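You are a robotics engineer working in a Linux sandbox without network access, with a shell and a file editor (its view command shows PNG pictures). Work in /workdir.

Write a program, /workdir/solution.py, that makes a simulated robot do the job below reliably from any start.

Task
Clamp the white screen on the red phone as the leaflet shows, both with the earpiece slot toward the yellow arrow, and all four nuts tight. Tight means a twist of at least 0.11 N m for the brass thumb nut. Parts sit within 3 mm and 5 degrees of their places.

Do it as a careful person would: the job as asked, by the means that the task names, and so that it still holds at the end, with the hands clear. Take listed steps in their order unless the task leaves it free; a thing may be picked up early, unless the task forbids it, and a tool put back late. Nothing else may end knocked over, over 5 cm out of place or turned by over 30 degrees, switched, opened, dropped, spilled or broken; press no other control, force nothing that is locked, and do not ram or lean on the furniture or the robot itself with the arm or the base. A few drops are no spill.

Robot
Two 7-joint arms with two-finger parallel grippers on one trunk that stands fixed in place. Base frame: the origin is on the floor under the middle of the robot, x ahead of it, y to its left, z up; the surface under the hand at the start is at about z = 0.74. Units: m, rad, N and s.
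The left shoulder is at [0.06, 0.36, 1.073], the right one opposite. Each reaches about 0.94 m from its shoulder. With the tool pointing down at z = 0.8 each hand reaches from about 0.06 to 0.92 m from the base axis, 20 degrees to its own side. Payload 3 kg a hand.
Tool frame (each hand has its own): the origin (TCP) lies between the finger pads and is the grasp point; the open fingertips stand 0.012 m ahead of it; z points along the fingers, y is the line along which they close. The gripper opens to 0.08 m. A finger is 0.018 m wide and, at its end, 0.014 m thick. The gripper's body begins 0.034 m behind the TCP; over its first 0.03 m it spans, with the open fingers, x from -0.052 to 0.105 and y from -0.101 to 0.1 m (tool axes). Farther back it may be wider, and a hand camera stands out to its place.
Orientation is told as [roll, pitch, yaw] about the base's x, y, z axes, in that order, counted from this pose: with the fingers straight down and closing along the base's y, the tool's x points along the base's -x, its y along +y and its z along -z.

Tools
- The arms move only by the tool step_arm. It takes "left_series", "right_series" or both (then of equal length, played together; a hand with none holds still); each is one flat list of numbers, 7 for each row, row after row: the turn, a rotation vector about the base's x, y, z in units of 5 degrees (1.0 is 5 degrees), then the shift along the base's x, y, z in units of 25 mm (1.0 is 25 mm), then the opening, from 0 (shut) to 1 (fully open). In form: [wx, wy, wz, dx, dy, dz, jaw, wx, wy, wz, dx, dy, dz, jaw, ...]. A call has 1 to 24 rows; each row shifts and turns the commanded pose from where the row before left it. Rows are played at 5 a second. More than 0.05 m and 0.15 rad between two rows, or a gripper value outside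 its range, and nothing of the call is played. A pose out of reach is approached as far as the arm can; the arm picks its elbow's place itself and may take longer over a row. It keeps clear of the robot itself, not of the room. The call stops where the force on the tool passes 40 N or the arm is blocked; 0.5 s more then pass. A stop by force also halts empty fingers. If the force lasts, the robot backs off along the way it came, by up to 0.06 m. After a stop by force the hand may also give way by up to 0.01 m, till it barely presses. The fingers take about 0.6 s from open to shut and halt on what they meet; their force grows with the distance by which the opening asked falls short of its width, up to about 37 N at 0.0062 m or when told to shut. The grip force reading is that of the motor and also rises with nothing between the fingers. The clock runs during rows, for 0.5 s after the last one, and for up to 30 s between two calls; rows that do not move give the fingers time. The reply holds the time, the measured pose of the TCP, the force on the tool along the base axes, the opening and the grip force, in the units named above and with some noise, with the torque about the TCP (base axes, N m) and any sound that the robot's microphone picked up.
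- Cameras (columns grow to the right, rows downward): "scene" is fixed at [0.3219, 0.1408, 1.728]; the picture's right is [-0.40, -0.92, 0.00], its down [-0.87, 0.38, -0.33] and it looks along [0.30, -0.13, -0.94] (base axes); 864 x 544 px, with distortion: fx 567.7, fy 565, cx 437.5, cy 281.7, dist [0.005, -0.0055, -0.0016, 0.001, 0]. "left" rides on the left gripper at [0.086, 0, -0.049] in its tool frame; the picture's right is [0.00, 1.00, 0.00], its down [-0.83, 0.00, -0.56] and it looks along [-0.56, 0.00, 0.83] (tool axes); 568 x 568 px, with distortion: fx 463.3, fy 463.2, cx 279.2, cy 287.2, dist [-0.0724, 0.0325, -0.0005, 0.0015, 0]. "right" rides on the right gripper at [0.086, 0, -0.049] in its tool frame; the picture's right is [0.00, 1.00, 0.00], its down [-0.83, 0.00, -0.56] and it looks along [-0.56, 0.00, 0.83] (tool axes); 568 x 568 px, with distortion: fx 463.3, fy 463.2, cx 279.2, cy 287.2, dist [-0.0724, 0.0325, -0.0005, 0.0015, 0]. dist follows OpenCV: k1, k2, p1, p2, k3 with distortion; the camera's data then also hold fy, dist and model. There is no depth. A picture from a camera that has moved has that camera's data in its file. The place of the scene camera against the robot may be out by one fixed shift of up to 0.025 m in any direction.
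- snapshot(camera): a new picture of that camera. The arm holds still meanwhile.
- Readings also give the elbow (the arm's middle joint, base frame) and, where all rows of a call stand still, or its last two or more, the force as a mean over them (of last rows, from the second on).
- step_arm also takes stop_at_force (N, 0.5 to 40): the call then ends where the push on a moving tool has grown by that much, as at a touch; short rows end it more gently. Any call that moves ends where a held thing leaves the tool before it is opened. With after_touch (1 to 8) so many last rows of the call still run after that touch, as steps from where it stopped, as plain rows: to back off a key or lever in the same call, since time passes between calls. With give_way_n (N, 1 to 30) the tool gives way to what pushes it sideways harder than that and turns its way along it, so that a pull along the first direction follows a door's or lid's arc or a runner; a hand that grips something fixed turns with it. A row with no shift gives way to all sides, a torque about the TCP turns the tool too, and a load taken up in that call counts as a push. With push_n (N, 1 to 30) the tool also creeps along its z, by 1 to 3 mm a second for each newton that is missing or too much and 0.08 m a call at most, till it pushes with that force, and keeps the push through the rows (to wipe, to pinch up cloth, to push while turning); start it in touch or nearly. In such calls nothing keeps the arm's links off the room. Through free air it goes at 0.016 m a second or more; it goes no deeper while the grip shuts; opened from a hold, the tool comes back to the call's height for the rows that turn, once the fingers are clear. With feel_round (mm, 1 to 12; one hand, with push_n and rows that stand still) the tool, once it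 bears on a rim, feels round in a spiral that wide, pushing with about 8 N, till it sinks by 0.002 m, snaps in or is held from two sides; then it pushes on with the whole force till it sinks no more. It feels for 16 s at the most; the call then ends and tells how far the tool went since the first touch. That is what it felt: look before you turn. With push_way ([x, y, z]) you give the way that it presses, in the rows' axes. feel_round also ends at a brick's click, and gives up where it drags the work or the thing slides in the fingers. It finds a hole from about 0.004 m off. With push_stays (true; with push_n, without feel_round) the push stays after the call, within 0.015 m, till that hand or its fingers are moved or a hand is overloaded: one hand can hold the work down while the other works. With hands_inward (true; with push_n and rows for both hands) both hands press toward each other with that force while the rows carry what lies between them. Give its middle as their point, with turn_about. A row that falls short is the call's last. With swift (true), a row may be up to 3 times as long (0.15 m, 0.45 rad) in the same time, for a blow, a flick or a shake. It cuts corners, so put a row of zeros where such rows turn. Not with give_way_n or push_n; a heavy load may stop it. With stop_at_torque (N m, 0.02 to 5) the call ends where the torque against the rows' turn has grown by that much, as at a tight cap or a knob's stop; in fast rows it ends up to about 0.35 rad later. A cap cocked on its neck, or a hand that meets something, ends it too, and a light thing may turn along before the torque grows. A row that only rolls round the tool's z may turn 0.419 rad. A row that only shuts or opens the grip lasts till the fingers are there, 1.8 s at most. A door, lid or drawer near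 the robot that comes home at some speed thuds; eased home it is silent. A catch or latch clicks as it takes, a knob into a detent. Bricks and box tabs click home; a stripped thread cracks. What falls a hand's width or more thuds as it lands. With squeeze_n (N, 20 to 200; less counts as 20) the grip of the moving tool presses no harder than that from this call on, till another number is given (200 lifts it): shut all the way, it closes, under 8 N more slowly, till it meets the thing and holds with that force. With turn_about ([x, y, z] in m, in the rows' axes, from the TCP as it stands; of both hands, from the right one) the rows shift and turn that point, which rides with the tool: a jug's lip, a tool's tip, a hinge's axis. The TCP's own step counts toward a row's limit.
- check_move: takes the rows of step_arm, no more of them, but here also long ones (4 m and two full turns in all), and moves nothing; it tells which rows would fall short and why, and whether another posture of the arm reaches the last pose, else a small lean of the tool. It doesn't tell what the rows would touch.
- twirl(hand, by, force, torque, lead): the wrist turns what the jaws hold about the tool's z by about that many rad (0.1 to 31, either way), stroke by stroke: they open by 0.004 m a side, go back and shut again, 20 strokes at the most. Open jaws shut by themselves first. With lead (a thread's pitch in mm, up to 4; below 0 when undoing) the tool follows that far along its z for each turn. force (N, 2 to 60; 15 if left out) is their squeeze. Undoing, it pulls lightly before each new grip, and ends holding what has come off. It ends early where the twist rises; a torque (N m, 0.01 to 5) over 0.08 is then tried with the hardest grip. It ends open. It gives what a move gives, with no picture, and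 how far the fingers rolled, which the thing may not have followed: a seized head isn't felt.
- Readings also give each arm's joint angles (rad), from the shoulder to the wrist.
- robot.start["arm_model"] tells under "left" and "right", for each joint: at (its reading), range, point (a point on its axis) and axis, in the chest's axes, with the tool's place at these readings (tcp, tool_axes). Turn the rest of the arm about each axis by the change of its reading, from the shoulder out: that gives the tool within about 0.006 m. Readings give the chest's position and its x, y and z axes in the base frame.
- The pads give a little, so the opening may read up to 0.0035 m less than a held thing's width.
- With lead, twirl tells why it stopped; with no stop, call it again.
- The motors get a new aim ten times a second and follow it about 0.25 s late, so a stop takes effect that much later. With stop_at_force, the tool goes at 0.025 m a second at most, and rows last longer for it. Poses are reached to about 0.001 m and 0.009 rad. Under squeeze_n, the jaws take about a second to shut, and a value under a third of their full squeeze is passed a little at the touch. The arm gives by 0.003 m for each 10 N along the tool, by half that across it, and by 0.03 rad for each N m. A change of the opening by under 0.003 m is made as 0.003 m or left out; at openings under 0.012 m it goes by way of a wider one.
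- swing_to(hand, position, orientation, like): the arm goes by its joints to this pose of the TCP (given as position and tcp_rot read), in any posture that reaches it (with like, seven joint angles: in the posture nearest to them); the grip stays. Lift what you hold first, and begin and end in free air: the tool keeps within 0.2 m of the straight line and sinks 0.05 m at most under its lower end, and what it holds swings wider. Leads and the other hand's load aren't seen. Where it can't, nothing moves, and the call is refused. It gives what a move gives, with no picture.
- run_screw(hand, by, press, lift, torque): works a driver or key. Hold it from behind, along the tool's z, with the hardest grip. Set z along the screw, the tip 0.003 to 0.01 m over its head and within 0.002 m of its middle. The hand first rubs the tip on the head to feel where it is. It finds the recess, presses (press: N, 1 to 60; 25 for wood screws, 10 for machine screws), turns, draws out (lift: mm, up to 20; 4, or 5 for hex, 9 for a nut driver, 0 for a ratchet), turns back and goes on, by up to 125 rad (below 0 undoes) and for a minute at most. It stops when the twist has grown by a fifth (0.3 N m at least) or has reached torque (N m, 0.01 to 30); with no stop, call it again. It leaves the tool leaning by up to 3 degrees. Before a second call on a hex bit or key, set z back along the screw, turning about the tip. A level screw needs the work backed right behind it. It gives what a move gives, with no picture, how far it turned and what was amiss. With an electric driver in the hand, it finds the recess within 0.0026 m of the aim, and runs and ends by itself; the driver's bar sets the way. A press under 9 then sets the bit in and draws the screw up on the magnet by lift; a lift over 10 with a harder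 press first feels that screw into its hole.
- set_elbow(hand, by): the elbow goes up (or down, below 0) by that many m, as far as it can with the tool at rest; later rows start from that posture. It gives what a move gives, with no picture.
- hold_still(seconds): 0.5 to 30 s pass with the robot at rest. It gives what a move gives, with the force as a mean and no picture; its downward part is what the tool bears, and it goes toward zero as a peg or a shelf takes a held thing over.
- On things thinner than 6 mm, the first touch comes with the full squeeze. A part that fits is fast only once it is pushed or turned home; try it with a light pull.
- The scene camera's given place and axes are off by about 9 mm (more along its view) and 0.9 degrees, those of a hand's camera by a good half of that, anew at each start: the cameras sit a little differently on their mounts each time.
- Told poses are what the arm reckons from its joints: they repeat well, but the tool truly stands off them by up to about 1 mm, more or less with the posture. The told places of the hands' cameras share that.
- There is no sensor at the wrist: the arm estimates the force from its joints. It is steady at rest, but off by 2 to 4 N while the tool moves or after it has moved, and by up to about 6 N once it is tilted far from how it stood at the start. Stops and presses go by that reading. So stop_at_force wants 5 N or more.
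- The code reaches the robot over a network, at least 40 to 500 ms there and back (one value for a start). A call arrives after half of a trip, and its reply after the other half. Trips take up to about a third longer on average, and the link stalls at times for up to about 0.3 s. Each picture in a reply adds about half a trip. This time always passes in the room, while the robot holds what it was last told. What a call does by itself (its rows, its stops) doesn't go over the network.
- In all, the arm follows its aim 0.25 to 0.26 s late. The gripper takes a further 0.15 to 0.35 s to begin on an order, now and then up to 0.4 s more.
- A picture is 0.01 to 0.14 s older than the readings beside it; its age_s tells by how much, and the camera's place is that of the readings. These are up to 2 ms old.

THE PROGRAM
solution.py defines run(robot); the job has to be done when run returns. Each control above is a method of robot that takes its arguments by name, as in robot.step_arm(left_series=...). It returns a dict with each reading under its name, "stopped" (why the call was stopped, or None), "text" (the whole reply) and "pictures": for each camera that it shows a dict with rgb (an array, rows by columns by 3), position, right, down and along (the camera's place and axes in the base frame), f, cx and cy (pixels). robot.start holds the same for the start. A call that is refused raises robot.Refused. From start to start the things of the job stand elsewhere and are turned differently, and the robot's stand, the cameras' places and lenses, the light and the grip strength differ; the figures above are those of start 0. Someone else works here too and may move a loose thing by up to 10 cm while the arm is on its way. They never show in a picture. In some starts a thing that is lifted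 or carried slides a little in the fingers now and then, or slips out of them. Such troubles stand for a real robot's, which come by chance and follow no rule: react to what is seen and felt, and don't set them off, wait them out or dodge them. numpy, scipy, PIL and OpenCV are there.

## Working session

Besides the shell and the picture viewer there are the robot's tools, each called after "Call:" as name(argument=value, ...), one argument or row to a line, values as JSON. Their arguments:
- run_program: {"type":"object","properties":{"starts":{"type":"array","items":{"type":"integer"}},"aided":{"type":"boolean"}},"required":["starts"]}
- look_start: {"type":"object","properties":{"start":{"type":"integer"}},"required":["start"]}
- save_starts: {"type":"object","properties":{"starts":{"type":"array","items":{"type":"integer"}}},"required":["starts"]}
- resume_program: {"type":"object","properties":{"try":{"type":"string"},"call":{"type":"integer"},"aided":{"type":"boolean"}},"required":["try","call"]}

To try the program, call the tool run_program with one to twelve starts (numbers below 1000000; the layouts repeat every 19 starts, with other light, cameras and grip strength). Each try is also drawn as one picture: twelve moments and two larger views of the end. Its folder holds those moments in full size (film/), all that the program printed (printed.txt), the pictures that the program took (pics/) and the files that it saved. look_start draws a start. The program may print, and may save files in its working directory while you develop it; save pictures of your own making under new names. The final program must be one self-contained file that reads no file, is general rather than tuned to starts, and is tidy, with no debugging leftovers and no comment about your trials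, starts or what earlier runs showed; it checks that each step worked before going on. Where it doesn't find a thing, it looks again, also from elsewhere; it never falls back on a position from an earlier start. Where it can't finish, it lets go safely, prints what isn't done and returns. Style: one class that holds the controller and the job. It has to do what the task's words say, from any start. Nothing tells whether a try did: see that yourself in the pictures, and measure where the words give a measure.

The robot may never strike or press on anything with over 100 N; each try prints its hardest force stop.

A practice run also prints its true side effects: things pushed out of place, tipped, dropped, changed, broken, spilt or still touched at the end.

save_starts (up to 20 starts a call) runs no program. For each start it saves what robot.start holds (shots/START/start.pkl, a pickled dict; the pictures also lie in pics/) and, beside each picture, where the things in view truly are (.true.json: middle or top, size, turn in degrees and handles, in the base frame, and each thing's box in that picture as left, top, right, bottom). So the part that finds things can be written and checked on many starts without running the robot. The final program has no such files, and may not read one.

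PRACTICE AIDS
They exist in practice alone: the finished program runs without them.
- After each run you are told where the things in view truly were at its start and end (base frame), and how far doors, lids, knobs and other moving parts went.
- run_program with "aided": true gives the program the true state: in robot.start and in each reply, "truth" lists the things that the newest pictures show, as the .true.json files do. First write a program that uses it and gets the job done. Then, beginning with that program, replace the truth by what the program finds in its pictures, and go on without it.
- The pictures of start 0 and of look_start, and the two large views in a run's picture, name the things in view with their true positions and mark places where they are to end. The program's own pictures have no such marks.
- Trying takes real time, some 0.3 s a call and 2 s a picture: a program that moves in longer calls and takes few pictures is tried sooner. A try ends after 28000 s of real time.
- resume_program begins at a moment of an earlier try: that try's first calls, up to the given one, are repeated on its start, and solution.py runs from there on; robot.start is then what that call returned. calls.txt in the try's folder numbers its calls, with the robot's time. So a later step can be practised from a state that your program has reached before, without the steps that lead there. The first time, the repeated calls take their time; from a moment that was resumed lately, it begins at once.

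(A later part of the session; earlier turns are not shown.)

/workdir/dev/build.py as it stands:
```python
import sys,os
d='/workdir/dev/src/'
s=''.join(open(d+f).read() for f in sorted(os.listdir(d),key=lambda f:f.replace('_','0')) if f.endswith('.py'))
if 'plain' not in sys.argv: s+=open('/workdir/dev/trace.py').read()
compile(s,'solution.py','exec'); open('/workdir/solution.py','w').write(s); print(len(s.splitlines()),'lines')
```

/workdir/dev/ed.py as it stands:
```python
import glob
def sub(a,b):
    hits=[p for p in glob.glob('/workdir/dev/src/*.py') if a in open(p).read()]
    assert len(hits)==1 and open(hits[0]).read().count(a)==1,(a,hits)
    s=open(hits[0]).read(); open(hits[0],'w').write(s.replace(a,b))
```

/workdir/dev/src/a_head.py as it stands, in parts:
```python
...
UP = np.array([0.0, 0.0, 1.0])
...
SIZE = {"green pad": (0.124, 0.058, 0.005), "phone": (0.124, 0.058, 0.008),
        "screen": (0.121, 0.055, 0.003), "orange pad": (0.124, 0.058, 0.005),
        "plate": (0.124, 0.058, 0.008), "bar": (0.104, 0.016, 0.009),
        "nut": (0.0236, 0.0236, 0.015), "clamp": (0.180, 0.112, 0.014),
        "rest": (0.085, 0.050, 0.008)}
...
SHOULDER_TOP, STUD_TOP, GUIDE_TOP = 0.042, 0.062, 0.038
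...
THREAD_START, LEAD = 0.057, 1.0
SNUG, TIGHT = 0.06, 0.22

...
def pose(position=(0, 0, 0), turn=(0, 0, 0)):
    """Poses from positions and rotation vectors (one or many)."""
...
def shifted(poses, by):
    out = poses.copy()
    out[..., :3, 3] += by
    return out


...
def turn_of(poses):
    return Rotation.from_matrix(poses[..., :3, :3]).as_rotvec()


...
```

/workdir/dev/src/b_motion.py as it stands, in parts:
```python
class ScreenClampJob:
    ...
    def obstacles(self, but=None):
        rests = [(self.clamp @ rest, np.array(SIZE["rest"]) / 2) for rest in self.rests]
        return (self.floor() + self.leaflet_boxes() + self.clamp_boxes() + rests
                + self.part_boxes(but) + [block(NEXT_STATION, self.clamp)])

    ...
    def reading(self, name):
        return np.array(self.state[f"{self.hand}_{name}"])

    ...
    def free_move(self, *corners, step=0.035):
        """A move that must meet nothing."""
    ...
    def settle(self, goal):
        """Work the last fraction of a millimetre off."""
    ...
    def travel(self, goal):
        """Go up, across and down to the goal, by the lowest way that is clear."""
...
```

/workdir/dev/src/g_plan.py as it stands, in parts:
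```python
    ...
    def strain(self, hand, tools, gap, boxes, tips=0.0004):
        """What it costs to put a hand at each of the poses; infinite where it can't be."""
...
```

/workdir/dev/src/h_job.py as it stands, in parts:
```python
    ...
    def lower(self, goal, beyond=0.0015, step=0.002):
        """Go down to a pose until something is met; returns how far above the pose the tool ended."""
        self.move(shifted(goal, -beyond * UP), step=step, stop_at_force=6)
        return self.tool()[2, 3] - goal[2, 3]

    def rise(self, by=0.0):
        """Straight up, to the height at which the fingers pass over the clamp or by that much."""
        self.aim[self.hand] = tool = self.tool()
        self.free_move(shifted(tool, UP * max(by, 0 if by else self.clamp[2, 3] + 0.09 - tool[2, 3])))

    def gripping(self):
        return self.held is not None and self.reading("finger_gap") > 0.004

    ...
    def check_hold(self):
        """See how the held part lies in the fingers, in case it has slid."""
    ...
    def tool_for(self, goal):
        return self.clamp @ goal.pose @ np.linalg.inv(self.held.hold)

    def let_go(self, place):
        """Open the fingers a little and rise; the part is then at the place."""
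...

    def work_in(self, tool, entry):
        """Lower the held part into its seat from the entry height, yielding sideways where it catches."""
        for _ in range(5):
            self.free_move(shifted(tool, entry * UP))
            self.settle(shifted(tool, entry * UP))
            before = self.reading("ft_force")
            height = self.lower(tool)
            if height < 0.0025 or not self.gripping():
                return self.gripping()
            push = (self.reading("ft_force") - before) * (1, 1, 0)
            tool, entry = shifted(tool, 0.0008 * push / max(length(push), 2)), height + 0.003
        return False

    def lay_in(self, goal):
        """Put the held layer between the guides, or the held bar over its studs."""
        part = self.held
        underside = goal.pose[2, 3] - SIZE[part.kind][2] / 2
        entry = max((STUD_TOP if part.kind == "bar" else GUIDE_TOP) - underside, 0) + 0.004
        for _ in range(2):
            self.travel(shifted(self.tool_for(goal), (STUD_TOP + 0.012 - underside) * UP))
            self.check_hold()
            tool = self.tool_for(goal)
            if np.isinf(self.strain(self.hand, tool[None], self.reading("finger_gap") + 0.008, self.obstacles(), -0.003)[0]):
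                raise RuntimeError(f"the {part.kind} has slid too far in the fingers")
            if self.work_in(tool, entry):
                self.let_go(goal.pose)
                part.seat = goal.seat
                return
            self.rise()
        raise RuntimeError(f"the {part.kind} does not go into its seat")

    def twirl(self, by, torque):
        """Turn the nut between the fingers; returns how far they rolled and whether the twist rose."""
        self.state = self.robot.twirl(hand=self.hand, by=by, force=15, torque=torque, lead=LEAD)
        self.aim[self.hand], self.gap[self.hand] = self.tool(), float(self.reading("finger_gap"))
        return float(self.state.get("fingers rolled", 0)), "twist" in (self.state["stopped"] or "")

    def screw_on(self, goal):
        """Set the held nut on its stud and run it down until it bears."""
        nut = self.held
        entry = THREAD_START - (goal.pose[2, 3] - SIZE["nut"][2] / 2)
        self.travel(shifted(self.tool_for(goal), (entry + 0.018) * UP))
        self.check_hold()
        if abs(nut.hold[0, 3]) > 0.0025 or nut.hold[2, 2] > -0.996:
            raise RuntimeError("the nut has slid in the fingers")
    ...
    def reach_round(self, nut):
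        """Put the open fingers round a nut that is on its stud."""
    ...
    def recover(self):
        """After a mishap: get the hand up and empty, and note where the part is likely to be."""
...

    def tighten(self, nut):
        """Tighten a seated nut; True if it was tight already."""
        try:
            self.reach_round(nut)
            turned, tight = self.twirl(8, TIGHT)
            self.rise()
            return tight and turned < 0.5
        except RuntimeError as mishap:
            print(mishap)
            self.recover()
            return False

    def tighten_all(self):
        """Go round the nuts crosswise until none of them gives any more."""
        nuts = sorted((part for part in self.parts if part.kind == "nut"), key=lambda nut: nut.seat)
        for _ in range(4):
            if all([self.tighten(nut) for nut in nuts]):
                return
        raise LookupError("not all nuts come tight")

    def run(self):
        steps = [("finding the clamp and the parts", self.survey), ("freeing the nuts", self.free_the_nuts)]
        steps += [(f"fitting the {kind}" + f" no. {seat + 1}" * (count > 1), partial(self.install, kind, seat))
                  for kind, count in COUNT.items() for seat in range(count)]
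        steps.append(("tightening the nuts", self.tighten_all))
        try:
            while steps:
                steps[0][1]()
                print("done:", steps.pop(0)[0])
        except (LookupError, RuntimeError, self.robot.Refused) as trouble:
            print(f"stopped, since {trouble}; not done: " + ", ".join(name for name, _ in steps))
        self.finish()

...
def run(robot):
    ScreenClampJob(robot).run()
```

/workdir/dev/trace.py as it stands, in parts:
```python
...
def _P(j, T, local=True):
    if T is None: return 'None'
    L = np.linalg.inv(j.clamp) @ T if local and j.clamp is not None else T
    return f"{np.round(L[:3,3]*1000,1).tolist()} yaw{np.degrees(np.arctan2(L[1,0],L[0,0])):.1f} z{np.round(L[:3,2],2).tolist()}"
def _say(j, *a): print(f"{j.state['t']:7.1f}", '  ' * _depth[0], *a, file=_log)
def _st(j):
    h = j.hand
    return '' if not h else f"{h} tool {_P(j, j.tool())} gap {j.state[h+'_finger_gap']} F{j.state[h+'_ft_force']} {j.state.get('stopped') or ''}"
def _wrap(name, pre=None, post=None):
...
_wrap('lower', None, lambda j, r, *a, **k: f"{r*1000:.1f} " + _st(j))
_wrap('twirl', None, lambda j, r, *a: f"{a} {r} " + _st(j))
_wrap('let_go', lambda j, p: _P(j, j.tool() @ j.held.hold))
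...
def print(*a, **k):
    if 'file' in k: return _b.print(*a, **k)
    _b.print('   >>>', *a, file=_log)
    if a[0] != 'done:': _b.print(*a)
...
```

View /workdir/dev/m1.png

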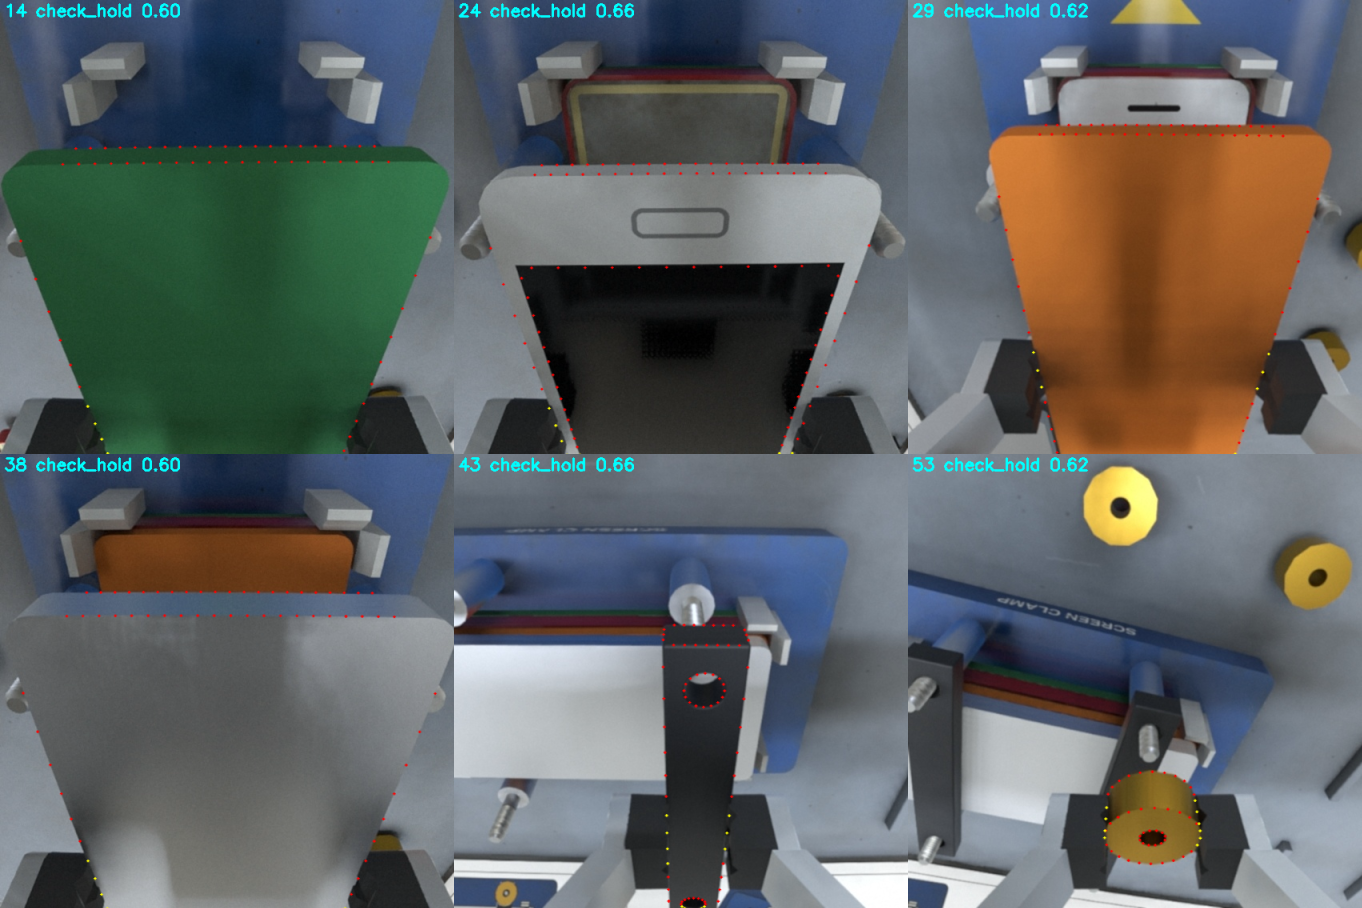

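```bash
cd /workdir; ls -l --time-style=full-iso runs/013_start0/ | awk '{print $7,$9}'; python3 - <<'EOF'
import sys; sys.path.insert(0,'/workdir/dev')
from ed import sub
p='/workdir/dev/src/h_job.py'; s=open(p).read()
a=s.index('    def work_in('); b=s.index('    def twirl(')
s=s[:a]+'''    def lay_in(self, goal):
        """Put the held layer between the guides, or the held bar over its studs.

        Where it catches, the end that was pushed up shows which way to go; sideways it is tried in turn.
        """
        part = self.held
        underside = goal.pose[2, 3] - SIZE[part.kind][2] / 2
        entry = max((STUD_TOP if part.kind == "bar" else GUIDE_TOP) - underside, 0) + 0.004
        self.travel(shifted(self.tool_for(goal), (STUD_TOP + 0.012 - underside) * UP))
        self.check_hold()
        along = 0.0
        for aside in (0, 0.0007, -0.0007, 0, 0.0014, -0.0014, 0.0007, -0.0007):
            tool = self.tool_for(goal)
            tool = shifted(tool, tool[:3, :3] @ (along, aside, 0) * (1, 1, 0))
            if np.isinf(self.strain(self.hand, tool[None], self.reading("finger_gap") + 0.008,
                                    self.obstacles(), -0.003)[0]):
                raise RuntimeError(f"the {part.kind} has slid too far in the fingers")
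            self.free_move(shifted(tool, entry * UP))
            self.settle(shifted(tool, entry * UP))
            if self.lower(tool) < 0.0025 and self.gripping():
                self.let_go(goal.pose)
                part.seat = goal.seat
                return
            before = part.hold
            self.free_move(shifted(tool, (entry + 0.006) * UP))
            self.check_hold()
            tipped = turn_of(part.hold @ np.linalg.inv(before))[1]
            along = np.clip(along - 0.0007 * np.sign(tipped) * (abs(tipped) > 0.012), -0.0015, 0.0015)
        raise RuntimeError(f"the {part.kind} does not go into its seat")

'''+s[b:]
a=s.index('    def tighten(self, nut):'); b=s.index('    def run(self):')
s=s[:a]+'''    def holds(self, nut, by, torque):
        """Twist a seated nut up to a torque; True if it took that almost without turning."""
        try:
            self.reach_round(nut)
            turned, reached = self.twirl(by, torque)
            self.rise()
            return reached and turned < 0.6
        except RuntimeError as mishap:
            print(mishap)
            self.recover()
            return False

    def tighten(self):
        """Tighten the nuts crosswise, then try each of them; any that gives is tightened again."""
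        slack = nuts = sorted((part for part in self.parts if part.kind == "nut"), key=lambda nut: nut.seat)
        for _ in range(4):
            for nut in slack:
                self.holds(nut, 8, TIGHT)
            slack = [nut for nut in nuts if not self.holds(nut, 2, PROOF)]
            if not slack:
                return
        raise LookupError(f"{len(slack)} of the nuts do not come tight")

'''+s[b:]
s=s.replace('self.tighten_all','self.tighten')
open(p,'w').write(s)
sub("SNUG, TIGHT = 0.06, 0.22","SNUG, PROOF, TIGHT = 0.06, 0.15, 0.2")
p='/workdir/dev/trace.py'; s=open(p).read()
s=s.replace('''f"{a} {r} " + _st(j))''','''f"{a} {r} strokes {j.state.get('strokes')} j7 {j.reading('joint angles')[6]} " + _st(j))''')
s=s.replace('''{j.state.get('stopped') or ''}"''','''{(j.state.get('stopped') or '').replace('the force on the tool changed by as much as was asked', 'TOUCH').replace('the twist at the wrist rose to the torque asked for', 'TWIST').split('; the commanded')[0].split('hand): ')[-1]}"''')
s=s.replace('''z{np.round(L[:3,2],2).tolist()}"''','''" + (f"z{np.round(L[:3,2],2).tolist()}" if abs(L[2,2]) < .9998 else '')''')
open(p,'w').write(s)
EOF
python3 dev/build.py
```

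```text
 
00:00:00.000000000 calls.txt
09:45:04.294752688 film
00:00:00.000000000 film.png
09:29:15.886302651 pics
09:44:31.322751297 printed.txt
08:56:50.553196611 solution.py
09:44:27.170751122 trace.txt
09:44:31.322751297 views.pkl
1490 lines
```

Call:
run_program(
  starts=[1,2,4,8,13,18],
)

```text
start 1: the program ran to its end; ended at 303 s after 173 calls; force stops 0; side effects: none; picture: runs/014_start1/film.png
truly, at the start (base frame, m): green rubber pad middle [0.759, 0.355, 0.756], turned -90.0 degrees; red phone body middle [0.659, -0.055, 0.758], turned -90.0 degrees; white phone screen middle [0.659, 0.355, 0.756], turned -90.0 degrees; orange rubber pad middle [0.759, -0.055, 0.756], turned -90.0 degrees; aluminium pressure plate middle [0.859, 0.355, 0.758], turned -90.0 degrees; black clamp bar middle [0.873, -0.077, 0.75], turned 175.0 degrees; black clamp bar middle [0.818, -0.178, 0.75], turned 177.0 degrees; brass thumb nut middle [0.615, 0.105, 0.753], turned 0.0 degrees; brass thumb nut middle [0.863, 0.107, 0.753], turned 28.0 degrees; brass thumb nut middle [0.683, 0.232, 0.753], turned 41.0 degrees; brass thumb nut middle [0.58, -0.004, 0.751], turned 95.0 degrees; red lead middle [0.452, -0.612, 0.742]; blue lead middle [0.453, -0.496, 0.742]; red slim plug middle [0.557, -0.586, 0.744], turned -90.0 degrees; blue wide plug middle [0.558, -0.522, 0.744], turned -90.0 degrees; red wide plug middle [0.558, -0.638, 0.744], turned -90.0 degrees
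truly, at the end (base frame, m): green rubber pad middle [0.759, 0.355, 0.756], turned -90.0 degrees; red phone body middle [0.659, -0.055, 0.758], turned -90.0 degrees; white phone screen middle [0.659, 0.355, 0.756], turned -90.0 degrees; orange rubber pad middle [0.759, -0.055, 0.756], turned -90.0 degrees; aluminium pressure plate middle [0.859, 0.355, 0.758], turned -90.0 degrees; black clamp bar middle [0.873, -0.077, 0.75], turned 175.0 degrees; black clamp bar middle [0.818, -0.178, 0.75], turned 177.0 degrees; brass thumb nut middle [0.615, 0.105, 0.753], turned 0.0 degrees; brass thumb nut middle [0.863, 0.107, 0.753], turned 28.0 degrees; brass thumb nut middle [0.683, 0.232, 0.753], turned 41.0 degrees; brass thumb nut middle [0.58, -0.004, 0.751], turned 95.0 degrees; red lead middle [0.452, -0.612, 0.742]; blue lead middle [0.453, -0.496, 0.742]; red slim plug middle [0.557, -0.586, 0.744], turned -90.0 degrees; red wide plug middle [0.558, -0.638, 0.744], turned -90.0 degrees; blue wide plug middle [0.558, -0.522, 0.744], turned -90.0 degrees
the fingers did not close on the green pad
the fingers did not close on the green pad
the fingers did not close on the green pad
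the fingers did not close on the green pad
the fingers did not close on the green pad
the fingers did not close on the green pad
the fingers did not close on the green pad
the fingers did not close on the green pad
the fingers did not close on the green pad
the fingers did not close on the green pad
stopped, since the green pad could not be fitted; not done: fitting the green pad, fitting the phone, fitting the screen, fitting the orange pad, fitting the plate, fitting the bar no. 1, fitting the bar no. 2, fitting the nut no. 1, fitting the nut no. 2, fitting the nut no. 3, fitting the nut no. 4, tightening the nuts
end t 303.3 cpu 23

start 2: the program ran to its end; ended at 242 s after 157 calls; force stops 0; side effects: none; picture: runs/014_start2/film.png
truly, at the start (base frame, m): green rubber pad middle [0.659, 0.255, 0.756], turned -90.0 degrees; red phone body middle [0.559, -0.155, 0.758], turned -90.0 degrees; white phone screen middle [0.559, 0.255, 0.756], turned -90.0 degrees; orange rubber pad middle [0.659, -0.155, 0.756], turned -90.0 degrees; aluminium pressure plate middle [0.759, 0.255, 0.758], turned -90.0 degrees; black clamp bar middle [0.684, -0.274, 0.75], turned -90.0 degrees; black clamp bar middle [0.489, -0.224, 0.748], turned 12.0 degrees; brass thumb nut middle [0.773, 0.093, 0.753], turned 6.0 degrees; brass thumb nut middle [0.486, 0.042, 0.75], turned 80.0 degrees; brass thumb nut middle [0.556, 0.087, 0.753], turned -108.0 degrees; brass thumb nut middle [0.79, -0.236, 0.754], turned -140.0 degrees; blue screen clamp middle [0.669, 0.05, 0.777], turned -90.0 degrees; grey work board middle [0.759, 0.05, 0.747], turned -90.0 degrees; leaflet middle [0.918, 0.05, 0.879], turned -90.0 degrees; black barrel plug middle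 [0.458, -0.454, 0.745], turned -90.0 degrees
truly, at the end (base frame, m): green rubber pad middle [0.669, 0.05, 0.762], turned -90.0 degrees; red phone body middle [0.67, 0.05, 0.769], turned -90.0 degrees; white phone screen middle [0.439, 0.177, 0.742], turned 90.0 degrees; orange rubber pad middle [0.659, -0.155, 0.756], turned -90.0 degrees; aluminium pressure plate middle [0.759, 0.255, 0.758], turned -90.0 degrees; black clamp bar middle [0.684, -0.274, 0.75], turned -90.0 degrees; black clamp bar middle [0.489, -0.224, 0.748], turned 12.0 degrees; brass thumb nut middle [0.773, 0.093, 0.753], turned 6.0 degrees; brass thumb nut middle [0.486, 0.042, 0.75], turned 80.0 degrees; brass thumb nut middle [0.556, 0.087, 0.753], turned -108.0 degrees; brass thumb nut middle [0.79, -0.236, 0.754], turned -140.0 degrees; blue wide plug middle [0.458, -0.622, 0.744], turned -90.0 degrees; blue slim plug middle [0.457, -0.57, 0.744], turned -90.0 degrees; blue lead middle [0.353, -0.596, 0.742]; red slim plug middle [0.457, -0.686, 0.744], turned -90.0 degrees; black barrel plug middle [0.458, -0.506, 0.745], turned -90.0 degrees
the screen does not go into its seat
stopped, since the hands can't get at the screen; not done: fitting the screen, fitting the orange pad, fitting the plate, fitting the bar no. 1, fitting the bar no. 2, fitting the nut no. 1, fitting the nut no. 2, fitting the nut no. 3, fitting the nut no. 4, tightening the nuts
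end t 242.2 cpu 20

start 4: the program ran to its end; ended at 1764 s after 539 calls; force stops 0; side effects: none; picture: runs/014_start4/film.png
truly, at the start (base frame, m): green rubber pad middle [0.659, 0.205, 0.756], turned -90.0 degrees; red phone body middle [0.559, -0.205, 0.758], turned -90.0 degrees; white phone screen middle [0.559, 0.205, 0.756], turned -90.0 degrees; orange rubber pad middle [0.659, -0.205, 0.756], turned -90.0 degrees; aluminium pressure plate middle [0.759, 0.205, 0.758], turned -90.0 degrees; black clamp bar middle [0.781, -0.074, 0.75], turned 168.0 degrees; black clamp bar middle [0.811, -0.31, 0.75], turned -144.0 degrees; brass thumb nut middle [0.416, -0.05, 0.747], turned 88.0 degrees; brass thumb nut middle [0.768, 0.045, 0.753], turned -105.0 degrees; brass thumb nut middle [0.593, 0.118, 0.753], turned -169.0 degrees; brass thumb nut middle [0.492, -0.124, 0.75], turned 145.0 degrees; blue screen clamp middle [0.669, 0.0, 0.777], turned -90.0 degrees; grey work board middle [0.759, 0.0, 0.747], turned -90.0 degrees
truly, at the end (base frame, m): green rubber pad middle [0.668, 0.0, 0.762], turned -90.0 degrees; red phone body middle [0.669, 0.0, 0.769], turned -90.0 degrees; orange rubber pad middle [0.668, 0.0, 0.777], turned -90.0 degrees; aluminium pressure plate middle [0.668, 0.0, 0.784], turned -90.0 degrees; black clamp bar middle [0.667, -0.036, 0.792], turned 90.0 degrees; black clamp bar middle [0.667, 0.036, 0.792], turned 90.0 degrees; brass thumb nut middle [0.626, 0.036, 0.804], turned 9.0 degrees; brass thumb nut middle [0.71, 0.036, 0.804], turned -135.0 degrees; brass thumb nut middle [0.626, -0.036, 0.804], turned -173.0 degrees; brass thumb nut middle [0.71, -0.036, 0.804], turned -106.0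 degrees; blue slim plug middle [0.457, -0.62, 0.744], turned -90.0 degrees; black barrel plug middle [0.458, -0.556, 0.745], turned -90.0 degrees; blue wide plug middle [0.458, -0.672, 0.744], turned -90.0 degrees; blue lead middle [0.353, -0.646, 0.742]; black barrel plug middle [0.458, -0.504, 0.745], turned -90.0 degrees; black lead middle [0.352, -0.53, 0.742]
the bar does not go into its seat
end t 1763.7 cpu 72

start 8: the program ran to its end; ended at 173 s after 94 calls; force stops 0; side effects: none; picture: runs/014_start8/film.png
truly, at the start (base frame, m): green rubber pad middle [0.659, 0.155, 0.756], turned -90.0 degrees; red phone body middle [0.559, -0.255, 0.758], turned -90.0 degrees; white phone screen middle [0.559, 0.155, 0.756], turned -90.0 degrees; orange rubber pad middle [0.659, -0.255, 0.756], turned -90.0 degrees; aluminium pressure plate middle [0.759, 0.155, 0.758], turned -90.0 degrees; black clamp bar middle [0.77, -0.14, 0.75], turned 24.0 degrees; black clamp bar middle [0.787, -0.309, 0.75], turned 117.0 degrees; brass thumb nut middle [0.68, 0.253, 0.753], turned 72.0 degrees; brass thumb nut middle [0.768, 0.006, 0.753], turned -113.0 degrees; brass thumb nut middle [0.468, -0.066, 0.747], turned -115.0 degrees; brass thumb nut middle [0.765, -0.244, 0.753], turned -160.0 degrees; blue screen clamp middle [0.669, -0.05, 0.777], turned -90.0 degrees; grey work board middle [0.759, -0.05, 0.747], turned -90.0 degrees
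truly, at the end (base frame, m): green rubber pad middle [0.669, -0.051, 0.762], turned -90.0 degrees; red phone body middle [0.669, -0.051, 0.769], turned -90.0 degrees; white phone screen middle [0.589, 0.105, 0.754], turned -92.0 degrees; orange rubber pad middle [0.659, -0.255, 0.756], turned -90.0 degrees; aluminium pressure plate middle [0.759, 0.155, 0.758], turned -90.0 degrees; black clamp bar middle [0.77, -0.14, 0.75], turned 24.0 degrees; black clamp bar middle [0.787, -0.309, 0.75], turned 117.0 degrees; brass thumb nut middle [0.68, 0.253, 0.753], turned 72.0 degrees; brass thumb nut middle [0.768, 0.006, 0.753], turned -113.0 degrees; brass thumb nut middle [0.468, -0.066, 0.747], turned -115.0 degrees; brass thumb nut middle [0.765, -0.244, 0.753], turned -160.0 degrees; black barrel plug middle [0.458, -0.606, 0.745], turned -90.0 degrees; black barrel plug middle [0.458, -0.554, 0.745], turned -90.0 degrees; black lead middle [0.352, -0.58, 0.742]; blue slim plug middle [0.457, -0.67, 0.744], turned -90.0 degrees; blue lead middle [0.352, -0.696, 0.742]
the left arm stopped: stopped in row 6 (left hand): the held thing left the tool; the commanded pose is now the measured one
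stopped, since the screen slipped out; not done: fitting the screen, fitting the orange pad, fitting the plate, fitting the bar no. 1, fitting the bar no. 2, fitting the nut no. 1, fitting the nut no. 2, fitting the nut no. 3, fitting the nut no. 4, tightening the nuts
end t 172.4 cpu 16

start 13: the program ran to its end; ended at 2251 s after 710 calls; force stops 0; side effects: none; picture: runs/014_start13/film.png
truly, at the start (base frame, m): green rubber pad middle [0.659, 0.255, 0.756], turned -90.0 degrees; red phone body middle [0.559, -0.155, 0.758], turned -90.0 degrees; white phone screen middle [0.559, 0.255, 0.756], turned -90.0 degrees; orange rubber pad middle [0.659, -0.155, 0.756], turned -90.0 degrees; aluminium pressure plate middle [0.759, 0.255, 0.758], turned -90.0 degrees; black clamp bar middle [0.723, -0.116, 0.75], turned -177.0 degrees; black clamp bar middle [0.489, -0.234, 0.748], turned 178.0 degrees; brass thumb nut middle [0.768, 0.158, 0.753], turned -66.0 degrees; brass thumb nut middle [0.451, 0.148, 0.747], turned 26.0 degrees; brass thumb nut middle [0.569, 0.039, 0.753], turned 11.0 degrees; brass thumb nut middle [0.769, -0.236, 0.753], turned 47.0 degrees; blue screen clamp middle [0.669, 0.05, 0.777], turned -90.0 degrees; black lead middle [0.352, -0.48, 0.742]; grey work board middle [0.759, 0.05, 0.747], turned -90.0 degrees; blue slim plug middle [0.457, -0.57, 0.744], turned -90.0 degrees
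truly, at the end (base frame, m): green rubber pad middle [0.669, 0.049, 0.762], turned -91.0 degrees; red phone body middle [0.669, 0.049, 0.769], turned -90.0 degrees; white phone screen middle [0.669, 0.049, 0.773], turned -90.0 degrees; orange rubber pad middle [0.669, 0.049, 0.777], turned -90.0 degrees; aluminium pressure plate middle [0.669, 0.049, 0.784], turned -90.0 degrees; black clamp bar middle [0.668, 0.086, 0.792], turned 90.0 degrees; black clamp bar middle [0.667, 0.015, 0.792], turned 89.0 degrees; brass thumb nut middle [0.626, 0.014, 0.804], turned -97.0 degrees; brass thumb nut middle [0.71, 0.013, 0.804], turned -66.0 degrees; brass thumb nut middle [0.711, 0.085, 0.804], turned -14.0 degrees; brass thumb nut middle [0.627, 0.086, 0.804], turned -21.0 degrees; blue wide plug middle [0.458, -0.622, 0.744], turned -90.0 degrees; blue slim plug middle [0.457, -0.57, 0.744], turned -90.0 degrees; blue lead middle [0.352, -0.596, 0.742]; red slim plug middle [0.457, -0.686, 0.744], turned -90.0 degrees; black barrel plug middle [0.458, -0.506, 0.745], turned -90.0 degrees
stopped, since 1 of the nuts do not come tight; not done: tightening the nuts
end t 2251.4 cpu 106

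start 18: the program ran to its end; ended at 110 s after 45 calls; force stops 0; side effects: none; picture: runs/014_start18/film.png
truly, at the start (base frame, m): green rubber pad middle [0.759, 0.305, 0.756], turned -90.0 degrees; red phone body middle [0.659, -0.105, 0.758], turned -90.0 degrees; white phone screen middle [0.659, 0.305, 0.756], turned -90.0 degrees; orange rubber pad middle [0.759, -0.105, 0.756], turned -90.0 degrees; aluminium pressure plate middle [0.859, 0.305, 0.758], turned -90.0 degrees; black clamp bar middle [0.867, -0.199, 0.75], turned -94.0 degrees; black clamp bar middle [0.862, -0.064, 0.75], turned 170.0 degrees; brass thumb nut middle [0.66, 0.139, 0.753], turned 39.0 degrees; brass thumb nut middle [0.605, 0.049, 0.753], turned -133.0 degrees; brass thumb nut middle [0.558, 0.101, 0.747], turned 62.0 degrees; brass thumb nut middle [0.602, -0.161, 0.753], turned 111.0 degrees; blue screen clamp middle [0.769, 0.1, 0.777], turned -90.0 degrees; black barrel plug middle [0.558, -0.404, 0.745], turned -90.0 degrees; black lead middle [0.452, -0.43, 0.742]
truly, at the end (base frame, m): green rubber pad middle [0.769, 0.149, 0.781], turned -92.0 degrees; red phone body middle [0.659, -0.105, 0.758], turned -90.0 degrees; white phone screen middle [0.659, 0.305, 0.756], turned -90.0 degrees; orange rubber pad middle [0.759, -0.105, 0.756], turned -90.0 degrees; aluminium pressure plate middle [0.859, 0.305, 0.758], turned -90.0 degrees; black clamp bar middle [0.867, -0.199, 0.75], turned -94.0 degrees; black clamp bar middle [0.862, -0.064, 0.75], turned 170.0 degrees; brass thumb nut middle [0.66, 0.139, 0.753], turned 39.0 degrees; brass thumb nut middle [0.605, 0.049, 0.753], turned -133.0 degrees; brass thumb nut middle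 [0.558, 0.101, 0.747], turned 62.0 degrees; brass thumb nut middle [0.602, -0.161, 0.753], turned 111.0 degrees; blue lead middle [0.452, -0.546, 0.742]; red lead middle [0.452, -0.662, 0.742]; blue wide plug middle [0.558, -0.572, 0.744], turned -90.0 degrees; red slim plug middle [0.557, -0.636, 0.744], turned -90.0 degrees; blue slim plug middle [0.557, -0.52, 0.744], turned -90.0 degrees
the left arm stopped: stopped in row 9 (left hand): the held thing left the tool; the commanded pose is now the measured one
stopped, since the green pad slipped out; not done: fitting the green pad, fitting the phone, fitting the screen, fitting the orange pad, fitting the plate, fitting the bar no. 1, fitting the bar no. 2, fitting the nut no. 1, fitting the nut no. 2, fitting the nut no. 3, fitting the nut no. 4, tightening the nuts
end t 109.8 cpu 13
```

```bash
cd /workdir; ls; ls runs | tail -20; wc -l dev/src/*; wc -l runs/014_start*/trace.txt
```

```text
dev
pics
runs
shots
solution.py
start0
009_start13
009_start18
009_start2
009_start4
010_start1
010_start13
010_start2
010_start4
011_start1
011_start13
011_start2
011_start4
012_start0
013_start0
014_start1
014_start13
014_start18
014_start2
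014_start4
014_start8
   54 dev/src/a2_shapes.py
  182 dev/src/a_head.py
  214 dev/src/b_motion.py
   38 dev/src/c_view.py
   84 dev/src/d_fit.py
   56 dev/src/e_spot.py
  202 dev/src/f_measure.py
  201 dev/src/g_plan.py
  383 dev/src/h_job.py
 1414 total
  120 runs/014_start1/trace.txt
  375 runs/014_start13/trace.txt
   33 runs/014_start18/trace.txt
   92 runs/014_start2/trace.txt
  292 runs/014_start4/trace.txt
   63 runs/014_start8/trace.txt
  975 total
```

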